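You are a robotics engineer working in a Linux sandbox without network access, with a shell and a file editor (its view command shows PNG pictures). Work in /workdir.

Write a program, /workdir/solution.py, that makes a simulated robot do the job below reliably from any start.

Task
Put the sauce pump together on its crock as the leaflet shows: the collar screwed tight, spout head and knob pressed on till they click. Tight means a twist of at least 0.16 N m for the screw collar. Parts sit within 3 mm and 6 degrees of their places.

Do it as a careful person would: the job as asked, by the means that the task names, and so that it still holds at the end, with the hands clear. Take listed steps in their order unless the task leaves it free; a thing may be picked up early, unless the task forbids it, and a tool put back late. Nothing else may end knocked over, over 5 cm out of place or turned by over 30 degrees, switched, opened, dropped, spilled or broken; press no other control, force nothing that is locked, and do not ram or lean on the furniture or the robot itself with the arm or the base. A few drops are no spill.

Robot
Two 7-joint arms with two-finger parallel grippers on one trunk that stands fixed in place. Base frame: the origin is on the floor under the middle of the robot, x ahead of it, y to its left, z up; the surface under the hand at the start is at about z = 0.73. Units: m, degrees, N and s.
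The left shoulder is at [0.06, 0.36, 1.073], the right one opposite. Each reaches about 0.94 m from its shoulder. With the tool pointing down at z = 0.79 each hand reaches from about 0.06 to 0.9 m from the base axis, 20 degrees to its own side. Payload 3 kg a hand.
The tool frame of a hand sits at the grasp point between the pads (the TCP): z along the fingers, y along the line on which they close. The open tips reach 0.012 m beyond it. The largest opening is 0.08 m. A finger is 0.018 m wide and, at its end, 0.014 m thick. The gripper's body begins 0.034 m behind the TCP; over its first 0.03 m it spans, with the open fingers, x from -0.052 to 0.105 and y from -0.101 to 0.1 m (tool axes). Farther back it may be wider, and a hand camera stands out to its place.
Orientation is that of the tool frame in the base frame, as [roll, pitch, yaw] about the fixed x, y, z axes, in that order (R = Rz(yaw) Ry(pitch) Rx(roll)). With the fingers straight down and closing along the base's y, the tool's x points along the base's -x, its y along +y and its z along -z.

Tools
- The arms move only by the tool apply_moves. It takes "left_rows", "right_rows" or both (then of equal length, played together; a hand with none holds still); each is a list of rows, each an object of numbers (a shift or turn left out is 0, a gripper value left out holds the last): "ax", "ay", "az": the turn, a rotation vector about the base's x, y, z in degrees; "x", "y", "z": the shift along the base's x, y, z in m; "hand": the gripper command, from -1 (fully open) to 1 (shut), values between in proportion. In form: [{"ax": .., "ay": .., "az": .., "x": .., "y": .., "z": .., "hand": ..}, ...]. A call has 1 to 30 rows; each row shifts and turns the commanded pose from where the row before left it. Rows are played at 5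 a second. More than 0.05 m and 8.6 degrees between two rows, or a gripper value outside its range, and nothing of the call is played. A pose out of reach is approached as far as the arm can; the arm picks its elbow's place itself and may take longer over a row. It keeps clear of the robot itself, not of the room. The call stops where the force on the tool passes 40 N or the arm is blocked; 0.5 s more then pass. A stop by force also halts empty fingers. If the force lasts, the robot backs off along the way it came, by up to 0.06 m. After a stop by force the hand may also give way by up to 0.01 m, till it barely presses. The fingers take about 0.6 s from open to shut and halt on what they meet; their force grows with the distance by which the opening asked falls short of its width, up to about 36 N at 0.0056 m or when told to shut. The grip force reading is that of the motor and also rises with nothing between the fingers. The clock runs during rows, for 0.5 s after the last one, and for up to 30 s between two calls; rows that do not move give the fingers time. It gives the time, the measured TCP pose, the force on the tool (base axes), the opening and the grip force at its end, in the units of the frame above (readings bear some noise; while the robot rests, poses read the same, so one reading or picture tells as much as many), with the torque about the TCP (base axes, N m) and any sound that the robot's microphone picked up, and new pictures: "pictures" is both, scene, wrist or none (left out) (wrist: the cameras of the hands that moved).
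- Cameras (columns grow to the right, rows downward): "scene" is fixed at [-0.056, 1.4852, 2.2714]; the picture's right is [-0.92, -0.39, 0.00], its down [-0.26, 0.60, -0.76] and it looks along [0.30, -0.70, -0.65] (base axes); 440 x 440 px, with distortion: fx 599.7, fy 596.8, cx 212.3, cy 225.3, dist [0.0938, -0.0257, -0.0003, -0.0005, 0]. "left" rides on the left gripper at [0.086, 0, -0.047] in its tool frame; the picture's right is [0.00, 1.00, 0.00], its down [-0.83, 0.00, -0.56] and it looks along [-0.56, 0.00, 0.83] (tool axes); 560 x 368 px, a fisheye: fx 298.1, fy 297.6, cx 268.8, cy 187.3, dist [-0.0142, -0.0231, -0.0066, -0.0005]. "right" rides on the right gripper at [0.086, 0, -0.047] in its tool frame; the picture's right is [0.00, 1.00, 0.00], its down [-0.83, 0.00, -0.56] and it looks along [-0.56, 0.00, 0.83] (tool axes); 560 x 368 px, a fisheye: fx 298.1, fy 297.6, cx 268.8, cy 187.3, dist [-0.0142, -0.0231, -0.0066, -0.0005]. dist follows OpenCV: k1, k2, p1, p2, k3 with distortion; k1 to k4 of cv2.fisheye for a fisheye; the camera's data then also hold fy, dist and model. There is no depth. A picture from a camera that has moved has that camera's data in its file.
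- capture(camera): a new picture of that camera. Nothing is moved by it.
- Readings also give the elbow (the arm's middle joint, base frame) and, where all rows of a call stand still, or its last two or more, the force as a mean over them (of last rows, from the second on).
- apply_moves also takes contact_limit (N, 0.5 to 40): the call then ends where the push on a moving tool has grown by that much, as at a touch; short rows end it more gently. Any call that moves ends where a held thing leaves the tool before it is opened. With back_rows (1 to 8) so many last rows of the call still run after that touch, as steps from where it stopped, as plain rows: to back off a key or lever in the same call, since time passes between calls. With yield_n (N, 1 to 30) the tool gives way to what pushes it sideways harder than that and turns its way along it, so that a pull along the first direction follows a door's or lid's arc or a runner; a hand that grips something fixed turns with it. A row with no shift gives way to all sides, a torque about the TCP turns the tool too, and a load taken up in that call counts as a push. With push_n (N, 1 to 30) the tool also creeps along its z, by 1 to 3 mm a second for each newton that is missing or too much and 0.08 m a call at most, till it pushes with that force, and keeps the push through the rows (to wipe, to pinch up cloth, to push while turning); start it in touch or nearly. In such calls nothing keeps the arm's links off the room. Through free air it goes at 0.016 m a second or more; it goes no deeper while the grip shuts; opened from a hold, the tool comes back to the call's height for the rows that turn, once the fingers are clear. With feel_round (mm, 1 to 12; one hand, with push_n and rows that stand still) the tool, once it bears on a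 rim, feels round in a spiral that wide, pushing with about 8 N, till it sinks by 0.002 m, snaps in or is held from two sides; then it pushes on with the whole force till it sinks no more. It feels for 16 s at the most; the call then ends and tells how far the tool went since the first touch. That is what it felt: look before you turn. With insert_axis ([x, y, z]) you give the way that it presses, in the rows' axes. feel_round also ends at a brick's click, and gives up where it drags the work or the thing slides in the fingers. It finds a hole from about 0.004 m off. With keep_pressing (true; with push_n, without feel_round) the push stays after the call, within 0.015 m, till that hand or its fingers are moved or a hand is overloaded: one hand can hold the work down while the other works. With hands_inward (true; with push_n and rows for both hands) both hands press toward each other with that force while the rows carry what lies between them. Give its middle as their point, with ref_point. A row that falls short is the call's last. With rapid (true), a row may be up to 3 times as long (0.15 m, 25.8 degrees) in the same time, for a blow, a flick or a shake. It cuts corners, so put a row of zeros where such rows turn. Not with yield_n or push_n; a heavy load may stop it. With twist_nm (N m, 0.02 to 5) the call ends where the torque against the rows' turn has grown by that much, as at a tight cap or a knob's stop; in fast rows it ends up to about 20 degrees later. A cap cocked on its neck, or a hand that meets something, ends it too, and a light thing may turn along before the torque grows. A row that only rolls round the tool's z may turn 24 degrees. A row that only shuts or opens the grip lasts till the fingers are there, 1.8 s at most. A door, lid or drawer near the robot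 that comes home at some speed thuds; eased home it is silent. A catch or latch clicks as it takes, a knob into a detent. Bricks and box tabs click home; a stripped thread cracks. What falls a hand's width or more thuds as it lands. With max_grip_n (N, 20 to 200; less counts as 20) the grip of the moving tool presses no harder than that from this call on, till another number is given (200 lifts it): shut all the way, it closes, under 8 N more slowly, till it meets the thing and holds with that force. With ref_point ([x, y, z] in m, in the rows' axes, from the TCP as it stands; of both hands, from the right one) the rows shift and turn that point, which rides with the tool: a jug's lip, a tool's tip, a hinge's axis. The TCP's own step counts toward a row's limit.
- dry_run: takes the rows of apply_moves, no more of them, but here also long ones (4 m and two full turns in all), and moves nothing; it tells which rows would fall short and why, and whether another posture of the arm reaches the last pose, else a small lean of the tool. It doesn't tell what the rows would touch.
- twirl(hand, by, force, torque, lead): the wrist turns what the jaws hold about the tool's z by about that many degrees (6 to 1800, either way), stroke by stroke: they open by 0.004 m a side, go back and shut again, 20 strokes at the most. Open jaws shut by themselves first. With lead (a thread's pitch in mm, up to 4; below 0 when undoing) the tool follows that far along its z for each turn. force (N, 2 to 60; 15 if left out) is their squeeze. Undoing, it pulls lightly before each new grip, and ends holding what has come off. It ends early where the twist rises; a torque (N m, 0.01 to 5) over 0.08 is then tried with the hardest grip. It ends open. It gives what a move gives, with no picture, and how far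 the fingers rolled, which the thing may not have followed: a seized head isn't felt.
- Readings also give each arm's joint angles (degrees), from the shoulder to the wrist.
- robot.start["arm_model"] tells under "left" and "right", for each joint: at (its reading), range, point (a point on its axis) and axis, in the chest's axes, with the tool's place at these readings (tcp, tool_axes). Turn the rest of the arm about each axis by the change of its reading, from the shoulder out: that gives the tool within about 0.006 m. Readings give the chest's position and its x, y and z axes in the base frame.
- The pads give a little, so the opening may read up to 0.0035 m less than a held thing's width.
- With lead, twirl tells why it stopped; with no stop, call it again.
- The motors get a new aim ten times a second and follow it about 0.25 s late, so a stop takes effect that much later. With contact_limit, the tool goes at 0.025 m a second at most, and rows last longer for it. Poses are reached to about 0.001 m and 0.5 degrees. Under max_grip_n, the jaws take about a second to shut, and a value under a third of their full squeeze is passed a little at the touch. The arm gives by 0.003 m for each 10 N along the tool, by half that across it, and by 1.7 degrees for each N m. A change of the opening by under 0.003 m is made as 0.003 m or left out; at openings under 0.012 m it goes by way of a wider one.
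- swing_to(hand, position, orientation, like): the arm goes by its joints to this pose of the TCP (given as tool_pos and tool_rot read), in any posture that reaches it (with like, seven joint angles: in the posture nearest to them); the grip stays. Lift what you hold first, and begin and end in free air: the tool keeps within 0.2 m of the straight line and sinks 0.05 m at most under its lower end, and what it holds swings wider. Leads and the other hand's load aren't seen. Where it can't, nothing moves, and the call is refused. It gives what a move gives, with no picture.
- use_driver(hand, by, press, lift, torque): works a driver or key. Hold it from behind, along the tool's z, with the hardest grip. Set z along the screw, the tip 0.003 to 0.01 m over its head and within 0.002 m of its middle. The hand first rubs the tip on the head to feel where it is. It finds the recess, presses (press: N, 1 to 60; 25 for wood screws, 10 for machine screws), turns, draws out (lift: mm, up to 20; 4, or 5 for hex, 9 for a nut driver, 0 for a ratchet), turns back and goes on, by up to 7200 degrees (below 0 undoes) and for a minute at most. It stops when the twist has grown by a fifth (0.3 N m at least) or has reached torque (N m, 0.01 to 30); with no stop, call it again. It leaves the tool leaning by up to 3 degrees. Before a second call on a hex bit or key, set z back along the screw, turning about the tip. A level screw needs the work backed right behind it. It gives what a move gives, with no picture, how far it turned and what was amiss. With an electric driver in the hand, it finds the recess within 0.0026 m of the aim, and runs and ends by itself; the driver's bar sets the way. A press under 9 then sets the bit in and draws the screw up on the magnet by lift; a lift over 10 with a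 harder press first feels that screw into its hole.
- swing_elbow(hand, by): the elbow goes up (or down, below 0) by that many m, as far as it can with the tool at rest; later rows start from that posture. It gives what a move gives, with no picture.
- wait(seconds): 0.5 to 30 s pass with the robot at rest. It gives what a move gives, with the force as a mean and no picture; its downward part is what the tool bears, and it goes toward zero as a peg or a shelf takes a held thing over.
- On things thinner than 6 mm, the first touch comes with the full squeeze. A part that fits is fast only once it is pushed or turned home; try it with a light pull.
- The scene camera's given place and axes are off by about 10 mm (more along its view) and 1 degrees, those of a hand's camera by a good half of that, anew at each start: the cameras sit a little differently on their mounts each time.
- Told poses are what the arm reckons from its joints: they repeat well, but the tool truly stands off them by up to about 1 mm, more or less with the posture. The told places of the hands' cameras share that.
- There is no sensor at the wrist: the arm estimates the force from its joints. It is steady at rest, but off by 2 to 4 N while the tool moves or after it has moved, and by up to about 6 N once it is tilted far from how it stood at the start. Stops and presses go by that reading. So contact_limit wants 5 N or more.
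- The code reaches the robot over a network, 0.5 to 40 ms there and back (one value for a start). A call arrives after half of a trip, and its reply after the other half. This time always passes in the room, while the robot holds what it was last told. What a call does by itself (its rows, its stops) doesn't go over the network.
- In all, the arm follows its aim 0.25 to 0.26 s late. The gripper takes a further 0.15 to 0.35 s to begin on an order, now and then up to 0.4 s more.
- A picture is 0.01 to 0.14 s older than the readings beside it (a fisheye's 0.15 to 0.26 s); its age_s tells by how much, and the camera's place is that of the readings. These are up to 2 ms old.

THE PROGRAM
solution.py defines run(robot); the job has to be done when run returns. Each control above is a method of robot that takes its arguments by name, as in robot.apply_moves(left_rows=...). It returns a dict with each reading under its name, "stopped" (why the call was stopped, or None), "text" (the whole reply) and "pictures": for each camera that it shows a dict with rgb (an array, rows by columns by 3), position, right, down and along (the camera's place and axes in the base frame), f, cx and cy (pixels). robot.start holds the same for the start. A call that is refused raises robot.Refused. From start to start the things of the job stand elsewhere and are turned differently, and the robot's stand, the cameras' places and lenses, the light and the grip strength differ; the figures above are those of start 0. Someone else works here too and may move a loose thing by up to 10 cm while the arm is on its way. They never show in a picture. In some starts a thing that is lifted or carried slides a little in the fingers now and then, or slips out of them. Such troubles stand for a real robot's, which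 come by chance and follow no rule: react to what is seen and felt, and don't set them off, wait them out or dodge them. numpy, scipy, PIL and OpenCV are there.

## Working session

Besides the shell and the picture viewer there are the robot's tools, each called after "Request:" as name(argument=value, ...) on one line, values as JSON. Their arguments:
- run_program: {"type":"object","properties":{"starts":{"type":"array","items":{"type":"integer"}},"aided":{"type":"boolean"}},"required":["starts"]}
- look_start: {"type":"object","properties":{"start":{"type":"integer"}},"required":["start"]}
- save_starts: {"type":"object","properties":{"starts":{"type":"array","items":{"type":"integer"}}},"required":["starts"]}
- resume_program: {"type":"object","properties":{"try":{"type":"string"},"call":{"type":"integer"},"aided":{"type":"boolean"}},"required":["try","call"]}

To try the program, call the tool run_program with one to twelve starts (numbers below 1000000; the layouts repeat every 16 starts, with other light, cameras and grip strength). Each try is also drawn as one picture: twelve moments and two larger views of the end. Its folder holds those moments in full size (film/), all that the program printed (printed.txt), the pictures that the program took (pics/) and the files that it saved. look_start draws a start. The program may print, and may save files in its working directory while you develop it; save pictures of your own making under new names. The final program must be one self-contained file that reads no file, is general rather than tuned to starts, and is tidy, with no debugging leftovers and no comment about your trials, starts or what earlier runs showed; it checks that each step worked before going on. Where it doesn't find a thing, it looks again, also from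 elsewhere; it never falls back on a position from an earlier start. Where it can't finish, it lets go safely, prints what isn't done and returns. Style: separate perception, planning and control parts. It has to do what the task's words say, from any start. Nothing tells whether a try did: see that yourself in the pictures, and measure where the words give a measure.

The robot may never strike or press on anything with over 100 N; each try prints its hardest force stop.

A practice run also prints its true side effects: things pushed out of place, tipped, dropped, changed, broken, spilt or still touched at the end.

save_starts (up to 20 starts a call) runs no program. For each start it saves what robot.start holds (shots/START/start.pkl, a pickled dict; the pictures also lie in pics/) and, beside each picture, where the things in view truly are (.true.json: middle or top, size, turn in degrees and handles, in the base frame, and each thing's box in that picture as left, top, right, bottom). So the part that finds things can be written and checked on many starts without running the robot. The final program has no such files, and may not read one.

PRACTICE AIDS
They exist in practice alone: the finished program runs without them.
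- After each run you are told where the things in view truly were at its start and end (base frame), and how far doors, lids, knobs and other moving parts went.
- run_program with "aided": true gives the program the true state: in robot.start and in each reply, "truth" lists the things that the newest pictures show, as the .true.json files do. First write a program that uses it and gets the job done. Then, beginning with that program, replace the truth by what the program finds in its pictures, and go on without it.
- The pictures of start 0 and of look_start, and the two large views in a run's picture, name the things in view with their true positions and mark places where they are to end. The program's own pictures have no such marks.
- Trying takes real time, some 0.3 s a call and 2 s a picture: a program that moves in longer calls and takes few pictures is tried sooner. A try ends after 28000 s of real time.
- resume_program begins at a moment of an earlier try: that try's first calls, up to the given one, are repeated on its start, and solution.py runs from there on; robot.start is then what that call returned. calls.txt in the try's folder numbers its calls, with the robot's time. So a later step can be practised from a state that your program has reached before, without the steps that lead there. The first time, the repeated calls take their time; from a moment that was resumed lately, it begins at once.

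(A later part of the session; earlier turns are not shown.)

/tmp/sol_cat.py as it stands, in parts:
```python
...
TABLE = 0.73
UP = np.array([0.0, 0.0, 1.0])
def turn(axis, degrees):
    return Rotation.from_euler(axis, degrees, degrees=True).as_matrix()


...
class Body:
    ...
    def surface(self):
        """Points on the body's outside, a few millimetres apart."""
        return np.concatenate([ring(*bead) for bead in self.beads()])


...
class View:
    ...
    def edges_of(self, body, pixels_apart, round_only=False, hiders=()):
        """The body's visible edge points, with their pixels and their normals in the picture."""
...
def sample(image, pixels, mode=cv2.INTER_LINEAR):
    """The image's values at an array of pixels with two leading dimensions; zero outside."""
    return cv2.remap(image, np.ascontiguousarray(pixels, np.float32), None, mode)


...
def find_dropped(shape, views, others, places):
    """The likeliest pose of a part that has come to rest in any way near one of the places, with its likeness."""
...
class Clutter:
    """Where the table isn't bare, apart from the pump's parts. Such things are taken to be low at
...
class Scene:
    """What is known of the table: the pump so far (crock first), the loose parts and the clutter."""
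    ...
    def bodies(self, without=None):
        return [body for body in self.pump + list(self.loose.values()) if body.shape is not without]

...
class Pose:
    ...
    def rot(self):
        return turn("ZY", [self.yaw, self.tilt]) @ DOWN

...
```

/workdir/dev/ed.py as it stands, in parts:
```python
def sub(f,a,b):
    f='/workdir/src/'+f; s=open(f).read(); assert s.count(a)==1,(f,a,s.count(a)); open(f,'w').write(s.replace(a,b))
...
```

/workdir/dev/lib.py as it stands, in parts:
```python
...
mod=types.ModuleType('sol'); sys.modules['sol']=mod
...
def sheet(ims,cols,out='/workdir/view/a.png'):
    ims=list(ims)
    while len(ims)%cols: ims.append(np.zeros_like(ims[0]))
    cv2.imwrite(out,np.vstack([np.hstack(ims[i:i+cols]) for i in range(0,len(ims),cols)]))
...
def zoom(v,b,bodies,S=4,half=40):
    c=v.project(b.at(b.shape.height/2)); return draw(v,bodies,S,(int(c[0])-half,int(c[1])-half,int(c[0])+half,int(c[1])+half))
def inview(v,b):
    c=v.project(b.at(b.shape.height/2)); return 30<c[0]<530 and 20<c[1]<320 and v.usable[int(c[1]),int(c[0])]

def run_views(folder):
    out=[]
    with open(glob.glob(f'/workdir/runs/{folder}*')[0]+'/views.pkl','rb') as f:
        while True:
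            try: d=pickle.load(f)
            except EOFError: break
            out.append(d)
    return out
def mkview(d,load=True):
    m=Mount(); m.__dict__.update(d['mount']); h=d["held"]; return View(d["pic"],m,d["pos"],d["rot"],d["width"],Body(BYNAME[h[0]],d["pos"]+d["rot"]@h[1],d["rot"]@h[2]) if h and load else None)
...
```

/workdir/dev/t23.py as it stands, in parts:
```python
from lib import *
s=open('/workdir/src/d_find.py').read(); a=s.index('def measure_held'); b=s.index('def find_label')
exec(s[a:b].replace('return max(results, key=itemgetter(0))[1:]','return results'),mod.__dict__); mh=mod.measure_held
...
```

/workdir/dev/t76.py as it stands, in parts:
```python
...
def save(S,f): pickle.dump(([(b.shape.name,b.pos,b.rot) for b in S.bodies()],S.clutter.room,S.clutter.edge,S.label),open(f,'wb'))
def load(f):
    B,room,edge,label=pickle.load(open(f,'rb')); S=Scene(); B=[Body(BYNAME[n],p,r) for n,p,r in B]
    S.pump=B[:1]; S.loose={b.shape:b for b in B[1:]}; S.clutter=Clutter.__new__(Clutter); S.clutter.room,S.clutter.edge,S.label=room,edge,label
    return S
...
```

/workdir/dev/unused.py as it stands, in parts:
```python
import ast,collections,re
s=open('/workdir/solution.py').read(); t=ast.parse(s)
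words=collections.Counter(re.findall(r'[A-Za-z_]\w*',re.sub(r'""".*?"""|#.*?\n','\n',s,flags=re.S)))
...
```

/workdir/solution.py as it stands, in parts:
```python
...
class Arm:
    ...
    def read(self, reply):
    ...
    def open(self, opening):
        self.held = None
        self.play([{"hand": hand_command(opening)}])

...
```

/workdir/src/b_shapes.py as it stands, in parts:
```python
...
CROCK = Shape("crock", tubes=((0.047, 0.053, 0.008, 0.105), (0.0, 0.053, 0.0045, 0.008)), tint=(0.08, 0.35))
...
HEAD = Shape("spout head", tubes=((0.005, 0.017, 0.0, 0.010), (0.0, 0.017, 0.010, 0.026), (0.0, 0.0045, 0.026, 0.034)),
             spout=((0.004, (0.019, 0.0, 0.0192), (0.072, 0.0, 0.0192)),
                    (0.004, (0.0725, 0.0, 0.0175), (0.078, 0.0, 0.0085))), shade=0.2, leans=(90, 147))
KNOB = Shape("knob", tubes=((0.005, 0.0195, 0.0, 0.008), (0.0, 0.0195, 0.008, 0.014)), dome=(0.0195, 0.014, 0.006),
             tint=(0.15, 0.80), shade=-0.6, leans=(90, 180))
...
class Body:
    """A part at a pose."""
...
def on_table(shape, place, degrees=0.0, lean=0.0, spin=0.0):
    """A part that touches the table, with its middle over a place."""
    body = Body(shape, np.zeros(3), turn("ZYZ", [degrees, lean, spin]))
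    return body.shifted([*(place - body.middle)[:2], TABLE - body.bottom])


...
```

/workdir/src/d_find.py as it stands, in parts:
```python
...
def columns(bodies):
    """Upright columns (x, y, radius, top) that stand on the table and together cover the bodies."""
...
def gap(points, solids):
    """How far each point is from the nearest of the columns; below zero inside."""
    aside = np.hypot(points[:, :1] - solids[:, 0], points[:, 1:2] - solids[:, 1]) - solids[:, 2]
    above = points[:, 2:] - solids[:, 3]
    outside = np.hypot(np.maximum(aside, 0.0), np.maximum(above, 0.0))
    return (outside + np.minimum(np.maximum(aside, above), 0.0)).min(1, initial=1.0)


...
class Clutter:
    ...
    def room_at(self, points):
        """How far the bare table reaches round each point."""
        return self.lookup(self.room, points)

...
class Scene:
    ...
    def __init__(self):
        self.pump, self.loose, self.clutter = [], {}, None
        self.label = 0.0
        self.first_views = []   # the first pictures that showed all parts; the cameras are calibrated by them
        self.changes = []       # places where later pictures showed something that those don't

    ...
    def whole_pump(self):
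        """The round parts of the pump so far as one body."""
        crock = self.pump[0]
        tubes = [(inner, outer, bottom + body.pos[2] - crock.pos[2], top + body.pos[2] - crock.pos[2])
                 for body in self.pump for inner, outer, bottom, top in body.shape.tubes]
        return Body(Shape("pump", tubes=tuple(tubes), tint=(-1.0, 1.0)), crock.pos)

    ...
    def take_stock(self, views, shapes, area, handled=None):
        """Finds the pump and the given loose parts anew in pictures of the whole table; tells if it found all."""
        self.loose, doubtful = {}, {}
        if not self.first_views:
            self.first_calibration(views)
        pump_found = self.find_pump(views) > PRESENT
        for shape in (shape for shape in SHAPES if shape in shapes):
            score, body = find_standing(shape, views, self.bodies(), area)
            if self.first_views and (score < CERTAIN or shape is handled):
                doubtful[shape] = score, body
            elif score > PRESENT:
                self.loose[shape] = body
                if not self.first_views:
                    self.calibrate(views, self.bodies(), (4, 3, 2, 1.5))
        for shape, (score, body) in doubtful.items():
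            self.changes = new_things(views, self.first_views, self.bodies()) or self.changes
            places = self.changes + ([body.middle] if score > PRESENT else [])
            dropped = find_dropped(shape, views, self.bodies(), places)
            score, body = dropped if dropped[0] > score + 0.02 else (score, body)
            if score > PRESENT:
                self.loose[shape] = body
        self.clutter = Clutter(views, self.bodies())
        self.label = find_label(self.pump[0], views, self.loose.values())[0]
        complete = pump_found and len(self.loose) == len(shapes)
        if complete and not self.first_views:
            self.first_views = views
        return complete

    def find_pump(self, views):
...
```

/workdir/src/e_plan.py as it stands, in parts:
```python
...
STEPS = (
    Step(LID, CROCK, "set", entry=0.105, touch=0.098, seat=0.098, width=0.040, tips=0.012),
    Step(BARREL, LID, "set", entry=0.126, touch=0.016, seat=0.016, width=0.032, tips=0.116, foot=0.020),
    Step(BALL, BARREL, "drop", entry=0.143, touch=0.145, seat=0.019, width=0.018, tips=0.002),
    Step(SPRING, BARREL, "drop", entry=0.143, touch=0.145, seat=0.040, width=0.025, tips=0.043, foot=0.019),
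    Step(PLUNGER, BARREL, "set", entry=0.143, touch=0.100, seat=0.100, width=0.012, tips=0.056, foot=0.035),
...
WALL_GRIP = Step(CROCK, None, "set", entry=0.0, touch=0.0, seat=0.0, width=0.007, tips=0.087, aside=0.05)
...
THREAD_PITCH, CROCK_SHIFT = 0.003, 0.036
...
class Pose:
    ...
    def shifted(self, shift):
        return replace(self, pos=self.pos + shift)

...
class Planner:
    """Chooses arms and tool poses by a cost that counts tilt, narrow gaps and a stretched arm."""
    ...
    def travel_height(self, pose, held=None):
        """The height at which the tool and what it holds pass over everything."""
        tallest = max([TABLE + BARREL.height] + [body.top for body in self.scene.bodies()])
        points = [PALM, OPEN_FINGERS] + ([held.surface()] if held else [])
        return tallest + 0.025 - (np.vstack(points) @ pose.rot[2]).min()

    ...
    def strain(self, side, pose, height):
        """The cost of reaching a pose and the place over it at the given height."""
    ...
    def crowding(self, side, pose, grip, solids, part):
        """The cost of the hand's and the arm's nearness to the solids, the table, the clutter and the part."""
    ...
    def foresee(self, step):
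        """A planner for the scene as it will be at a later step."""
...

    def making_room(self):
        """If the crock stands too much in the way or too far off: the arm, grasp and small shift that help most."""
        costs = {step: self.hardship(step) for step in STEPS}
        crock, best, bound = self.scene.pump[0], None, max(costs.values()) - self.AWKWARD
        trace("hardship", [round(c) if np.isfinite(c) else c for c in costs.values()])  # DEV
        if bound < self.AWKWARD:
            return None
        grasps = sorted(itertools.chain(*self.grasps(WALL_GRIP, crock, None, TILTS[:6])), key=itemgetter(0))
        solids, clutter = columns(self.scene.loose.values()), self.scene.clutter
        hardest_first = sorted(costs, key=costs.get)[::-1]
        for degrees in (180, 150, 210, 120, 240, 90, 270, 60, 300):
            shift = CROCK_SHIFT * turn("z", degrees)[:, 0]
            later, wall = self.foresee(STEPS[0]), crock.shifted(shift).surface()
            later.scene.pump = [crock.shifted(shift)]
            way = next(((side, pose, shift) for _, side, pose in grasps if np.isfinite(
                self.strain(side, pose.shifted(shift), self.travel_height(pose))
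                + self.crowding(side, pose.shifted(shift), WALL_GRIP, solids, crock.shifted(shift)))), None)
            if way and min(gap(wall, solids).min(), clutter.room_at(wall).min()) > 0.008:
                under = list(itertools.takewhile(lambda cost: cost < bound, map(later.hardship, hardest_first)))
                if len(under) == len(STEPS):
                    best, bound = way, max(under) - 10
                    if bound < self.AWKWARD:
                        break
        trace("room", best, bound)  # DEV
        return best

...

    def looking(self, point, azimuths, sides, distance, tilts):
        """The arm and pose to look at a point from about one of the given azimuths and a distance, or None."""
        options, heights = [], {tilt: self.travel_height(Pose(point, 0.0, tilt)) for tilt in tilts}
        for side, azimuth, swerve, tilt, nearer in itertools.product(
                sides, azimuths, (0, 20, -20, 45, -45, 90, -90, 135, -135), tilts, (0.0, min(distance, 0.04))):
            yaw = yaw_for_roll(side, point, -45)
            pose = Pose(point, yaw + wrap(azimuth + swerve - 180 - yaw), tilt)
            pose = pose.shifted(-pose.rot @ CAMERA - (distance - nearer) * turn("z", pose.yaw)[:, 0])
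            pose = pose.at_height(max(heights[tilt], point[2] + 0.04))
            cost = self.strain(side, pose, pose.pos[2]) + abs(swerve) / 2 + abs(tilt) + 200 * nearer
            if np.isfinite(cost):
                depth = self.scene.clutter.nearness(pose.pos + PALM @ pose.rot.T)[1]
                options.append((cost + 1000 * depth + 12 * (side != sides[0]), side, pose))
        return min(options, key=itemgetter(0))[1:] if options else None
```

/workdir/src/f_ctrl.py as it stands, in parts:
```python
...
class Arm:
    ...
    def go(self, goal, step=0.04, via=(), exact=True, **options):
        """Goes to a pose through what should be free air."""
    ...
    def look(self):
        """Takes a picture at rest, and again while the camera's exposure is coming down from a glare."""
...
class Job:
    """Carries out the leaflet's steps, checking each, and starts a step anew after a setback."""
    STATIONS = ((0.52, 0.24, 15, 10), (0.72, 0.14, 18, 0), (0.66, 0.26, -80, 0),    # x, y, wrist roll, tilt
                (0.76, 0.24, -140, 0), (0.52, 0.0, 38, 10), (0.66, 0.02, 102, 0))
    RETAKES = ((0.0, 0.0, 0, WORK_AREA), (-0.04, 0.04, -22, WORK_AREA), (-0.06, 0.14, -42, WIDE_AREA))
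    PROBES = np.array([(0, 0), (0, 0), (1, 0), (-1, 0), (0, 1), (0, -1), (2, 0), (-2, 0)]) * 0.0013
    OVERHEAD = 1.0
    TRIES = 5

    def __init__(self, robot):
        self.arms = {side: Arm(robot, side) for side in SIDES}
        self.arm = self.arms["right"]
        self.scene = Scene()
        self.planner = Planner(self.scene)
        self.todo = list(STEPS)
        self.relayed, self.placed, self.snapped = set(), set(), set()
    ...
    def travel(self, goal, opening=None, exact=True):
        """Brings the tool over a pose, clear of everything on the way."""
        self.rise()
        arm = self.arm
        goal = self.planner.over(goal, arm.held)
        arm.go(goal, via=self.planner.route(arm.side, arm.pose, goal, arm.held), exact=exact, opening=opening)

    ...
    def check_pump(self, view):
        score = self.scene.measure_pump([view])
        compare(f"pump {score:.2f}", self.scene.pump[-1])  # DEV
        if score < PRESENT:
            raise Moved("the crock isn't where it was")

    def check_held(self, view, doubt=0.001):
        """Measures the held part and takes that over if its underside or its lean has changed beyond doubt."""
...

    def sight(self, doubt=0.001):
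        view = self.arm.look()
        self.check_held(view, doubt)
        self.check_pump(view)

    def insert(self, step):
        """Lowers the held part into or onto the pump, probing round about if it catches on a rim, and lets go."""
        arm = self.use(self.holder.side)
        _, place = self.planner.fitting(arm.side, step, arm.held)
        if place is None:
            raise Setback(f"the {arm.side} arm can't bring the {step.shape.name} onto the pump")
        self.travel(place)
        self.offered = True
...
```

```bash
cd /workdir/dev; cat ed.py; cat ../build.sh; python - <<'EOF'
from ed import *
sub('d_find.py','''        self.label = 0.0
        self.first_views = []''','''        self.label = 0.0
        self.home = None        # where the crock first stood
        self.first_views = []''')
sub('d_find.py','''            self.first_views = views
        return complete
''','''            self.first_views, self.home = views, self.pump[0].pos.copy()
        return complete

    def pump_hidden(self, view):
        """Whether the hand and its load leave too little of the pump to be seen."""
        pixels = view.edges_of(self.whole_pump(), 3)[1]
        return sample(view.usable, pixels[None], cv2.INTER_NEAREST).mean() < 0.25
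''')
sub('e_plan.py','''    def making_room(self):
        """If the crock stands too much in the way or too far off: the arm, grasp and small shift that help most."""
''','''    def crock_shifts(self):
        """Shifts that leave the crock close to its place, or bring it back there if someone has moved it."""
        nudges = [CROCK_SHIFT * turn("z", degrees)[:, 0] for degrees in (180, 150, 210, 120, 240, 90, 270, 60, 300)]
        back = (self.scene.home - self.scene.pump[0].pos) * [1, 1, 0]
        return nudges + [back + nudge for nudge in [0.0] + nudges if np.linalg.norm(back) > 0.01]

    def sliding(self, grasps, shift):
        """The first of the grasps on the crock's wall that can slide it clear of everything, or None."""
        solids, count = columns(self.scene.loose.values()), 1 + int(np.linalg.norm(shift) / 0.04)
        parts = np.linspace(shift, 0.0, count, endpoint=False)
        wall = np.vstack([self.scene.pump[0].shifted(part).surface() for part in parts])
        if min(gap(wall, solids).min(), self.scene.clutter.room_at(wall).min()) < 0.008:
            return None
        return next(((side, pose, shift) for _, side, pose in grasps if np.isfinite(sum(
            self.strain(side, pose.shifted(part), self.travel_height(pose))
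            + self.crowding(side, pose.shifted(part), WALL_GRIP, solids, self.scene.pump[0].shifted(part))
            for part in parts))), None)

    def making_room(self):
        """If the crock stands too much in the way or too far off: the arm, grasp and shift that help most."""
''')
sub('e_plan.py','''        solids, clutter = columns(self.scene.loose.values()), self.scene.clutter
        hardest_first = sorted(costs, key=costs.get)[::-1]
        for degrees in (180, 150, 210, 120, 240, 90, 270, 60, 300):
            shift = CROCK_SHIFT * turn("z", degrees)[:, 0]
            later, wall = self.foresee(STEPS[0]), crock.shifted(shift).surface()
            later.scene.pump = [crock.shifted(shift)]
            way = next(((side, pose, shift) for _, side, pose in grasps if np.isfinite(
                self.strain(side, pose.shifted(shift), self.travel_height(pose))
                + self.crowding(side, pose.shifted(shift), WALL_GRIP, solids, crock.shifted(shift)))), None)
            if way and min(gap(wall, solids).min(), clutter.room_at(wall).min()) > 0.008:
''','''        hardest_first = sorted(costs, key=costs.get)[::-1]
        for shift in self.crock_shifts():
            way, later = self.sliding(grasps, shift), self.foresee(STEPS[0])
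            later.scene.pump = [crock.shifted(shift)]
            if way:
''')
sub('e_plan.py','''    def looking(self, point, azimuths, sides, distance, tilts):''','''    def sidestep(self, side, pose):
        """A pose beside this one, from which the camera sees past the held part what was under it."""
        poses = [pose.shifted(0.08 * turn("z", pose.yaw + degrees)[:, 0]) for degrees in (45, -45, 0, 90, -90)]
        return min(poses, key=lambda aside: self.strain(side, aside, aside.pos[2]))

    def looking(self, point, azimuths, sides, distance, tilts):''')
sub('f_ctrl.py','''    def sight(self, doubt=0.001):
        view = self.arm.look()
        self.check_held(view, doubt)
        self.check_pump(view)
''','''    def sight(self, doubt=0.001):
        """Measures the held part and the pump, stepping aside for a moment if the one hides the other."""
        arm, view, pose = self.arm, self.arm.look(), self.arm.pose
        self.check_held(view, doubt)
        if self.scene.pump_hidden(view):
            self.travel(self.planner.sidestep(arm.side, pose))
            self.check_pump(arm.look())
            self.travel(pose)
            arm.go(pose, step=0.01)
        else:
            self.check_pump(view)
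''')
sub('f_ctrl.py','    TRIES = 5','    TRIES = 7')
EOF
cat > t82.py <<'EOF'
from t76 import *
mod.trace=print
S=load('/tmp/scenes/4000b.pkl'); S.home=np.array([0.723,-0.071,0.73]); P=Planner(S); t=time.time(); print(P.making_room(),time.time()-t)
S=load('/tmp/scenes/4000a.pkl'); S.home=np.array([0.723,-0.071,0.73]); P=Planner(S); t=time.time(); print(P.making_room(),time.time()-t)
EOF
python t82.py; cat t78.py
```

```text
def sub(f,a,b):
    f='/workdir/src/'+f; s=open(f).read(); assert s.count(a)==1,(f,a,s.count(a)); open(f,'w').write(s.replace(a,b))
def between(f,a,b,new):
    f='/workdir/src/'+f; s=open(f).read(); assert s.count(a)==1,(a,s.count(a)); i=s.index(a); j=s.index(b,i) if b else len(s); open(f,'w').write(s[:i]+new+s[j:])
#!/bin/bash
# usage: build.sh dev|final
cd /workdir
if [ "$1" = final ]; then cat src/[a-x]_*.py | grep -v '# DEV$' > solution.py; else cat src/[a-y]_*.py > solution.py; fi
python -m py_compile solution.py && wc -l solution.py
hardship [38, 10, inf, 9, 10, 12, 12, 37]
room ('right', Pose(pos=array([ 0.75377412, -0.06667096,  0.82883409]), yaw=np.float64(53.76359010151044), tilt=0), array([-0.10228375,  0.04323213,  0.        ])) 34.98172591003224
('right', Pose(pos=array([ 0.75377412, -0.06667096,  0.82883409]), yaw=np.float64(53.76359010151044), tilt=0), array([-0.10228375,  0.04323213,  0.        ])) 46.111024379730225
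hardship [9, 4, 132, 4, 4, 11, 7, 13]
room ('right', Pose(pos=array([ 0.68127341, -0.04369519,  0.82883409]), yaw=np.float64(57.572459655758436), tilt=0), array([-3.60000000e-02,  4.40872848e-18,  0.00000000e+00])) 37.468672962134384
('right', Pose(pos=array([ 0.68127341, -0.04369519,  0.82883409]), yaw=np.float64(57.572459655758436), tilt=0), array([-3.60000000e-02,  4.40872848e-18,  0.00000000e+00])) 13.909287691116333
# planner simulation with measuring noise and pump drift; usage: t78.py real|synth from to stride [old]
from synth import *
if 'old' in sys.argv: Planner.RISKY=0
def sim(S,rng):
    P=Planner(S); side='left'; out=''; ok=True; relayed=set()
    S.pump=[S.pump[0].shifted(np.r_[rng.normal(0,.0006,2),0])]
    for k,b in S.loose.items(): S.loose[k]=b.shifted(np.r_[rng.normal(0,.0006,2),0])
    w=P.making_room()
    if w: S.pump=[S.pump[0].shifted(w[2]*.92)]; out+=' ROOM'
    def reach(st):
        nonlocal out
        for k in range(3):
            t=P.transfer(st,side,relay=st not in relayed)
            if t is None or not t.spot: return t
            out+=f' [{st.shape.name[:4]} {t.cost:.0f}]'; S.loose[st.shape]=t.spot; relayed.add(st)
    for i,st in enumerate(STEPS):
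        if st is LAST_LOW_STEP:
            for l in STEPS[i+1:]: reach(l)
        t=reach(st)
        if t is None: ok=False; out+=f' NONE {st.shape.name} {S.loose[st.shape].pos[:2].round(2)} crock {S.pump[0].pos[:2].round(2)}'
        else: side=t.side; out+=f' {t.cost:.0f}'
        del S.loose[st.shape]
        if st.way!='drop': S.pump.append(Body(st.shape,S.pump[0].pos+st.seat*UP,turn('z',S.label)))
        if st.way=='screw' and P.screwing() is None: ok=False; out+=' NOSCREW'
        d=np.r_[rng.normal(0,{LID:.0012,COLLAR:.003}.get(st.shape,.0003),2),0]; S.pump=[b.shifted(d) for b in S.pump]
    return ok,out
def real(i):
    V,M,T,B,d=stock(SURV[i%len(SURV)]); S=Scene(); S.pump=[B['crock']]; S.loose={b.shape:b for n,b in B.items() if n!='crock'}; S.clutter=Clutter(V,S.bodies()); S.label=heading(T['crock'].rot[:,0]); return S
if __name__=='__main__':
  for seed in range(*map(int,sys.argv[2:5])):
    t0=time.time(); ok,out=sim(real(seed) if sys.argv[1]=='real' else layout(seed),np.random.default_rng(seed))
    print(seed,SURV[seed%len(SURV)].split('/')[-2][4:],'ok' if ok else 'FAIL',out,f'{time.time()-t0:.0f}s',flush=True)
```

```bash
cd /workdir; ./build.sh dev; python - <<'EOF'
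s=open('/workdir/solution.py').read()
a='self.first_views, self.home = views, self.pump[0].pos.copy()'
assert s.count(a)==1
open('/workdir/solution.py','w').write(s.replace(a,'self.first_views, self.home = views, np.array([0.723, -0.071, 0.73])'))
EOF
```

```text
2182 solution.py
```

Request:
resume_program(try="054_start4000", call=40, aided=true)

```text
start 4000: the program ran to its end; ended at 1436 s after 610 calls; force stops 0; side effects: none; picture: runs/055_start4000/film.png
truly, at the start (base frame, m): sauce crock middle [0.723, -0.07, 0.782], turned -4.0 degrees; crock lid middle [0.763, 0.221, 0.744], turned 38.0 degrees; pump barrel middle [0.66, 0.057, 0.794], turned -87.0 degrees; valve ball middle [0.863, -0.16, 0.739], turned 121.0 degrees; pump spring middle [0.53, -0.123, 0.76], turned 54.0 degrees; pump plunger middle [0.582, -0.048, 0.774], turned 165.0 degrees; screw collar middle [0.625, 0.194, 0.747], turned -126.0 degrees; spout head middle [0.555, 0.079, 0.747], turned -118.0 degrees; push knob middle [0.764, 0.104, 0.74], turned -103.0 degrees; large tier middle [0.61, -0.347, 0.743], turned -90.0 degrees; small parts board middle [0.6, -0.138, 0.742], turned -90.0 degrees; crank grip middle [0.65, 0.375, 0.752], turned -90.0 degrees; tier spacer middle [0.59, -0.478, 0.738], turned -90.0 degrees; fountain basin middle [0.78, -0.333, 0.745], turned -90.0 degrees; churn crank middle [0.6, 0.485, 0.753], turned -90.0 degrees; crank nut middle [0.72, 0.375, 0.741], turned -90.0 degrees
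truly, at the end (base frame, m): sauce crock middle [0.69, -0.068, 0.782], turned -5.0 degrees; crock lid middle [0.691, -0.067, 0.842], turned 12.0 degrees; pump plunger middle [0.691, -0.067, 0.874], turned 166.0 degrees; screw collar middle [0.691, -0.067, 0.86], turned -146.0 degrees; spout head middle [0.618, -0.04, 0.741], turned -163.0 degrees; push knob middle [0.764, 0.104, 0.74], turned -103.0 degrees; tier spacer middle [0.59, -0.478, 0.738], turned -90.0 degrees; churn crank middle [0.6, 0.485, 0.753], turned -90.0 degrees; tier spacer middle [0.59, -0.558, 0.738], turned -90.0 degrees; large tier middle [0.61, -0.347, 0.743], turned -90.0 degrees; crank grip middle [0.65, 0.375, 0.752], turned -90.0 degrees
Setback: the spout head slipped out of the fingers
Setback: there is no clear way to pick up the spout head
Setback: there is no clear way to pick up the spout head
Setback: there is no clear way to pick up the spout head
Setback: there is no clear way to pick up the spout head
Setback: there is no clear way to pick up the spout head
Setback: there is no clear way to pick up the spout head
Not done: spout head, knob
```

```bash
cd /workdir/runs/055_start4000; grep -n "SETBACK\|SLIP\|TAKE\|room\|hardship\|MOVED\|TRUTH spout\|dropped\|survey spout" trace.txt | cut -c1-230; ls -la --time-style=full-iso pics | awk '{print $7,$9}' | grep png | sed -n '1~12p'
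```

```text
14:   survey spout  err [0.2 0.  0.6] spin -0.2 #27
32:   survey spout  err [0.1 0.  0.7] spin -0.1 #54
36:hardship [38, 10, inf, 9, 10, 12, 12, 37]
37:room ('right', Pose(pos=array([ 0.75383193, -0.06671197,  0.82880268]), yaw=np.float64(53.75957176710999), tilt=0), array([-0.10715476,  0.02527304,  0.        ])) 58.42972075922563
40:   MOVED sauce crock [0.794, -0.094, 0.782] -> [0.708, -0.073, 0.783] yaw -4.0 -3.0 call 61 tcps [0.3801, 0.4798, 1.0801] [0.6677, -0.0448, 0.8295]
41:   MOVED sauce crock [0.708, -0.073, 0.783] -> [0.688, -0.068, 0.783] yaw -3.0 -3.0 call 62 tcps [0.3802, 0.4798, 1.0801] [0.6475, -0.0395, 0.8295]
45:TAKE lid left -42 0 4 None
60:TAKE barrel left -58 0 0 None
77:TAKE ball right 6 -13 59 None
94:TAKE spring right 58 0 0 None
110:TAKE plunger right 29 -10 11 None
125:TAKE collar left -47 0 4 None
168:TAKE spout head right -50 0 3 None
174:SLIP [0.58315289 0.06396982 0.92702234] 0.0 0.0335
175:SETBACK the spout head slipped out of the fingers 
185:   TRUTH spout head [0.555, 0.079, 0.747] -> [0.618, -0.04, 0.741] tilt 146 yaw -163.0
191:dropped spout head []
201:dropped spout head [(0.69, [0.605, -0.012, 0.747], 147, 37), (0.61, [0.605, -0.012, 0.747], 147, 39), (0.57, [0.605, -0.012, 0.747], 147, 38), (0.4, [0.601, -0.015, 0.746], 8, -55)]
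208:   survey spout  err [-22.   59.3   6. ] spin -172.9 TILT 146 #412
213:SETBACK there is no clear way to pick up the spout head 
223:   TRUTH spout head [0.555, 0.079, 0.747] -> [0.618, -0.04, 0.741] tilt 146 yaw -163.0
229:dropped spout head [(0.69, [0.606, -0.012, 0.747], 147, 37), (0.62, [0.606, -0.012, 0.747], 146, 38), (0.59, [0.606, -0.012, 0.747], 147, 38), (0.38, [0.904, -0.184, 0.745], 132, -178)]
236:   survey spout  err [-21.9  59.4   6.2] spin -173.3 TILT 146 #448
241:SETBACK there is no clear way to pick up the spout head 
251:   TRUTH spout head [0.555, 0.079, 0.747] -> [0.618, -0.04, 0.741] tilt 146 yaw -163.0
255:dropped spout head [(0.68, [0.605, -0.012, 0.747], 147, 37), (0.62, [0.606, -0.012, 0.747], 146, 38), (0.59, [0.605, -0.011, 0.747], 146, 38), (0.36, [0.903, -0.187, 0.745], 156, -12)]
262:   survey spout  err [-22.   59.4   6.3] spin -173.4 TILT 146 #486
267:SETBACK there is no clear way to pick up the spout head 
277:   TRUTH spout head [0.555, 0.079, 0.747] -> [0.618, -0.04, 0.741] tilt 146 yaw -163.0
281:dropped spout head [(0.69, [0.605, -0.012, 0.748], 147, 37), (0.61, [0.605, -0.012, 0.747], 147, 38), (0.58, [0.605, -0.011, 0.747], 147, 40), (0.35, [0.902, -0.184, 0.745], 153, -10)]
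288:   survey spout  err [-22.1  59.4   6.5] spin -173.3 TILT 146 #522
293:SETBACK there is no clear way to pick up the spout head 
303:   TRUTH spout head [0.555, 0.079, 0.747] -> [0.618, -0.04, 0.741] tilt 146 yaw -163.0
309:dropped spout head [(0.7, [0.605, -0.012, 0.747], 147, 37), (0.62, [0.605, -0.011, 0.747], 147, 39), (0.59, [0.605, -0.011, 0.747], 147, 39), (0.34, [0.901, -0.182, 0.746], 153, -13)]
316:   survey spout  err [-22.1  59.4   6.4] spin -173.5 TILT 146 #561
321:SETBACK there is no clear way to pick up the spout head 
331:   TRUTH spout head [0.555, 0.079, 0.747] -> [0.618, -0.04, 0.741] tilt 146 yaw -163.0
335:dropped spout head [(0.69, [0.606, -0.012, 0.747], 146, 37), (0.63, [0.605, -0.012, 0.747], 146, 37), (0.59, [0.605, -0.012, 0.747], 147, 38), (0.34, [0.71, -0.011, 0.747], 149, 94)]
342:   survey spout  err [-22.   59.3   6.3] spin -173.5 TILT 146 #597
347:SETBACK there is no clear way to pick up the spout head 
357:   TRUTH spout head [0.555, 0.079, 0.747] -> [0.618, -0.04, 0.741] tilt 146 yaw -163.0
00:00:00.000000000 057_left.png
00:00:00.000000000 089_left.png
00:00:00.000000000 120_right.png
00:00:00.000000000 181_left.png
00:00:00.000000000 241_right.png
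00:00:00.000000000 301_left.png
00:00:00.000000000 429_right.png
00:00:00.000000000 463_right.png
00:00:00.000000000 490_right.png
00:00:00.000000000 517_left.png
00:00:00.000000000 550_left.png
00:00:00.000000000 577_right.png
00:00:00.000000000 604_right.png
00:00:00.000000000 634_left.png
00:00:00.000000000 664_left.png
00:00:00.000000000 690_right.png
```

View /workdir/runs/055_start4000/film.png

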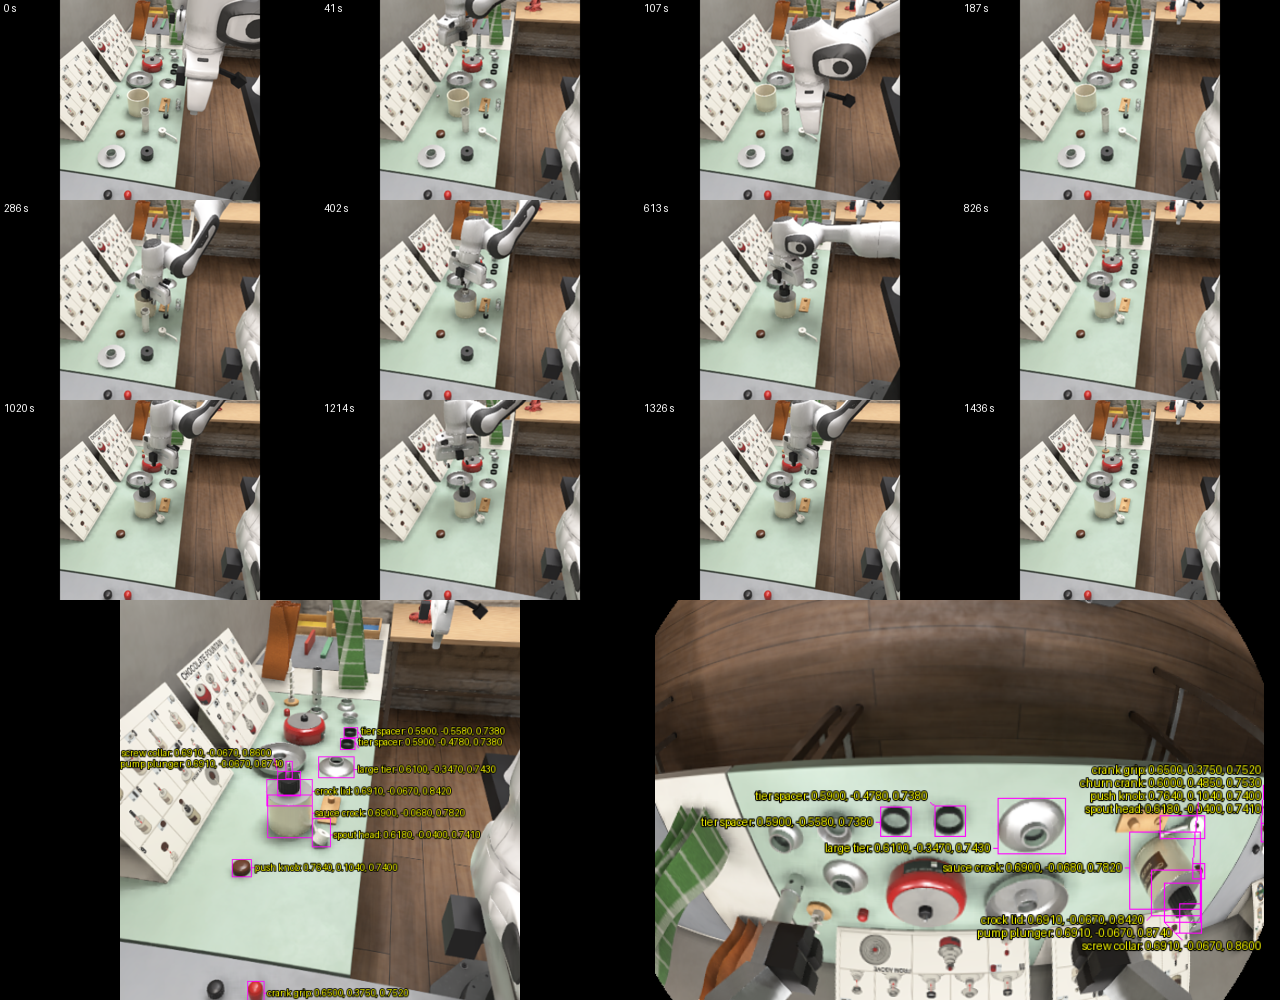

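```bash
cd /workdir/dev; sed -n 133,237p ../src/b_shapes.py; cat > t83.py <<'EOF'
from t76 import *
D=run_views('055_start4000')
D=[d for d in D if 375<d['call']<=412]
print([(d['call'],d['arm']) for d in D])
V=[mkview(d) for d in D[-12:]]
S=Scene(); c=np.array([0.691,-0.067,TABLE])
S.pump=[Body(CROCK,c)]+[Body(s.shape,c+s.seat*UP) for s in STEPS[:6] if s.way!='drop']
S.loose={KNOB:on_table(KNOB,np.array([0.764,0.104,0]))}
t=time.time(); sc,b=find_dropped(HEAD,V,S.bodies(),[np.array([0.605,-0.012,0.745])]); print(sc,b.pos,b.rot.round(2),b.lean,b.heading,b.lies,time.time()-t)
S.loose[HEAD]=b; S.clutter=Clutter(V,S.bodies()); S.label=-95.; save(S,'/tmp/scenes/4000c.pkl')
ims=[zoom(v,b,[b],4,50) for v in V if inview(v,b)][:8]; sheet(ims,4)
EOF
time python t83.py
```

```text
SHAPES = (COLLAR, KNOB, BARREL, LID, HEAD, PLUNGER, SPRING, BALL)    # the most distinct first


@dataclass(eq=False)
class Body:
    """A part at a pose."""
    shape: Shape
    pos: np.ndarray
    rot: np.ndarray = field(default_factory=lambda: np.eye(3))

    @property
    def axis(self):
        return self.rot[:, 2]

    @property
    def lean(self):
        return angle_between(self.axis, UP)

    @property
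    def fallen(self):
        return self.lean > 45

    @property
    def lies(self):
        """Whether it has fallen over, but not just upside down."""
        return self.fallen and self.lean < 170

    @property
    def middle(self):
        return self.at(self.shape.height / 2)

    @property
    def top(self):
        return max(max(start[2], end[2]) + radius * np.hypot(*unit(end - start)[:2])
                   for start, end, radius in self.cylinders())

    @property
    def bottom(self):
        return min(self.surface()[:, 2].min(), self.pos[2])

    @property
    def heading(self):
        """Where the spout points, or the top end of a part that lies."""
        return heading(self.axis if self.lies else self.rot[:, 0])

    def at(self, height):
        return self.pos + height * self.axis

    def local(self, points):
        return (points - self.pos) @ self.rot

    def outline(self, eye, step, round_only=False):
        points, tangents = self.shape.outline(self.local(eye), step, round_only)
        return self.pos + points @ self.rot.T, tangents @ self.rot.T

    def hides(self, eye, points):
        return self.shape.hides(self.local(eye), self.local(points))

    def shifted(self, shift):
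        return Body(self.shape, self.pos + shift, self.rot)

    def spun(self, degrees):
        return self.turned(turn("z", degrees), self.middle)

    def turned(self, rotation, pivot):
        return Body(self.shape, pivot + rotation @ (self.pos - pivot), rotation @ self.rot)

    def cylinders(self):
        """Cylinders (start, end, radius) that together enclose the body."""
        pieces = [(radius, bottom * UP, top * UP) for radius, bottom, top in self.shape.hull] + list(self.shape.spout)
        return [(self.pos + self.rot @ start, self.pos + self.rot @ end, radius) for radius, start, end in pieces]

    def contains(self, points, margin):
        inside = np.zeros(points.shape[:-1], bool)
        for start, end, radius in self.cylinders():
            length, offsets = np.linalg.norm(end - start), points - (start + end) / 2
            along = offsets @ (end - start) / length
            aside_squared = (offsets ** 2).sum(-1) - along ** 2
            inside |= (np.abs(along) < length / 2 + margin) & (aside_squared < (radius + margin) ** 2)
        return inside

    def beads(self):
        """Discs (middle, radius, normal) strung along the axis and the spout, to stand in for the volume."""
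        return [(middle, radius, unit(end - start)) for start, end, radius in self.cylinders()
                for middle in np.linspace(start, end, 2 + int(np.linalg.norm(end - start) / 0.004))]

    def surface(self):
        """Points on the body's outside, a few millimetres apart."""
        return np.concatenate([ring(*bead) for bead in self.beads()])


def on_table(shape, place, degrees=0.0, lean=0.0, spin=0.0):
    """A part that touches the table, with its middle over a place."""
    body = Body(shape, np.zeros(3), turn("ZYZ", [degrees, lean, spin]))
    return body.shifted([*(place - body.middle)[:2], TABLE - body.bottom])


def rest_poses(shape):
    """The ways in which a dropped part may stand or lie, on the table or on something flat."""
    for lean in (0, *shape.leans):
        headings = range(0, 360, 6) if shape.spout or lean % 180 else [0]
        for spin, lift in itertools.product((-78, 78) if shape.spout and lean else [0], (0.0, 0.006)):
            body = on_table(shape, UP, 0.0, lean, spin).shifted(lift * UP)
            yield from (body.spun(degrees) for degrees in headings)

[(376, 'right'), (378, 'right'), (380, 'right'), (382, 'right'), (384, 'right'), (386, 'right'), (389, 'left'), (391, 'left'), (393, 'left'), (395, 'left'), (397, 'left'), (399, 'left'), (402, 'right'), (404, 'right'), (406, 'right'), (408, 'right'), (410, 'right'), (412, 'right')]
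0.6856273769907422 [ 0.59803227 -0.01736879  0.76127891] [[ 0.4  -0.8   0.44]
 [-0.9  -0.27  0.33]
 [-0.15 -0.53 -0.84]] 146.88658177733132 37.00172551948946 True 35.05342197418213
real	0m38.355s
user	0m35.606s
sys	0m1.102s
```

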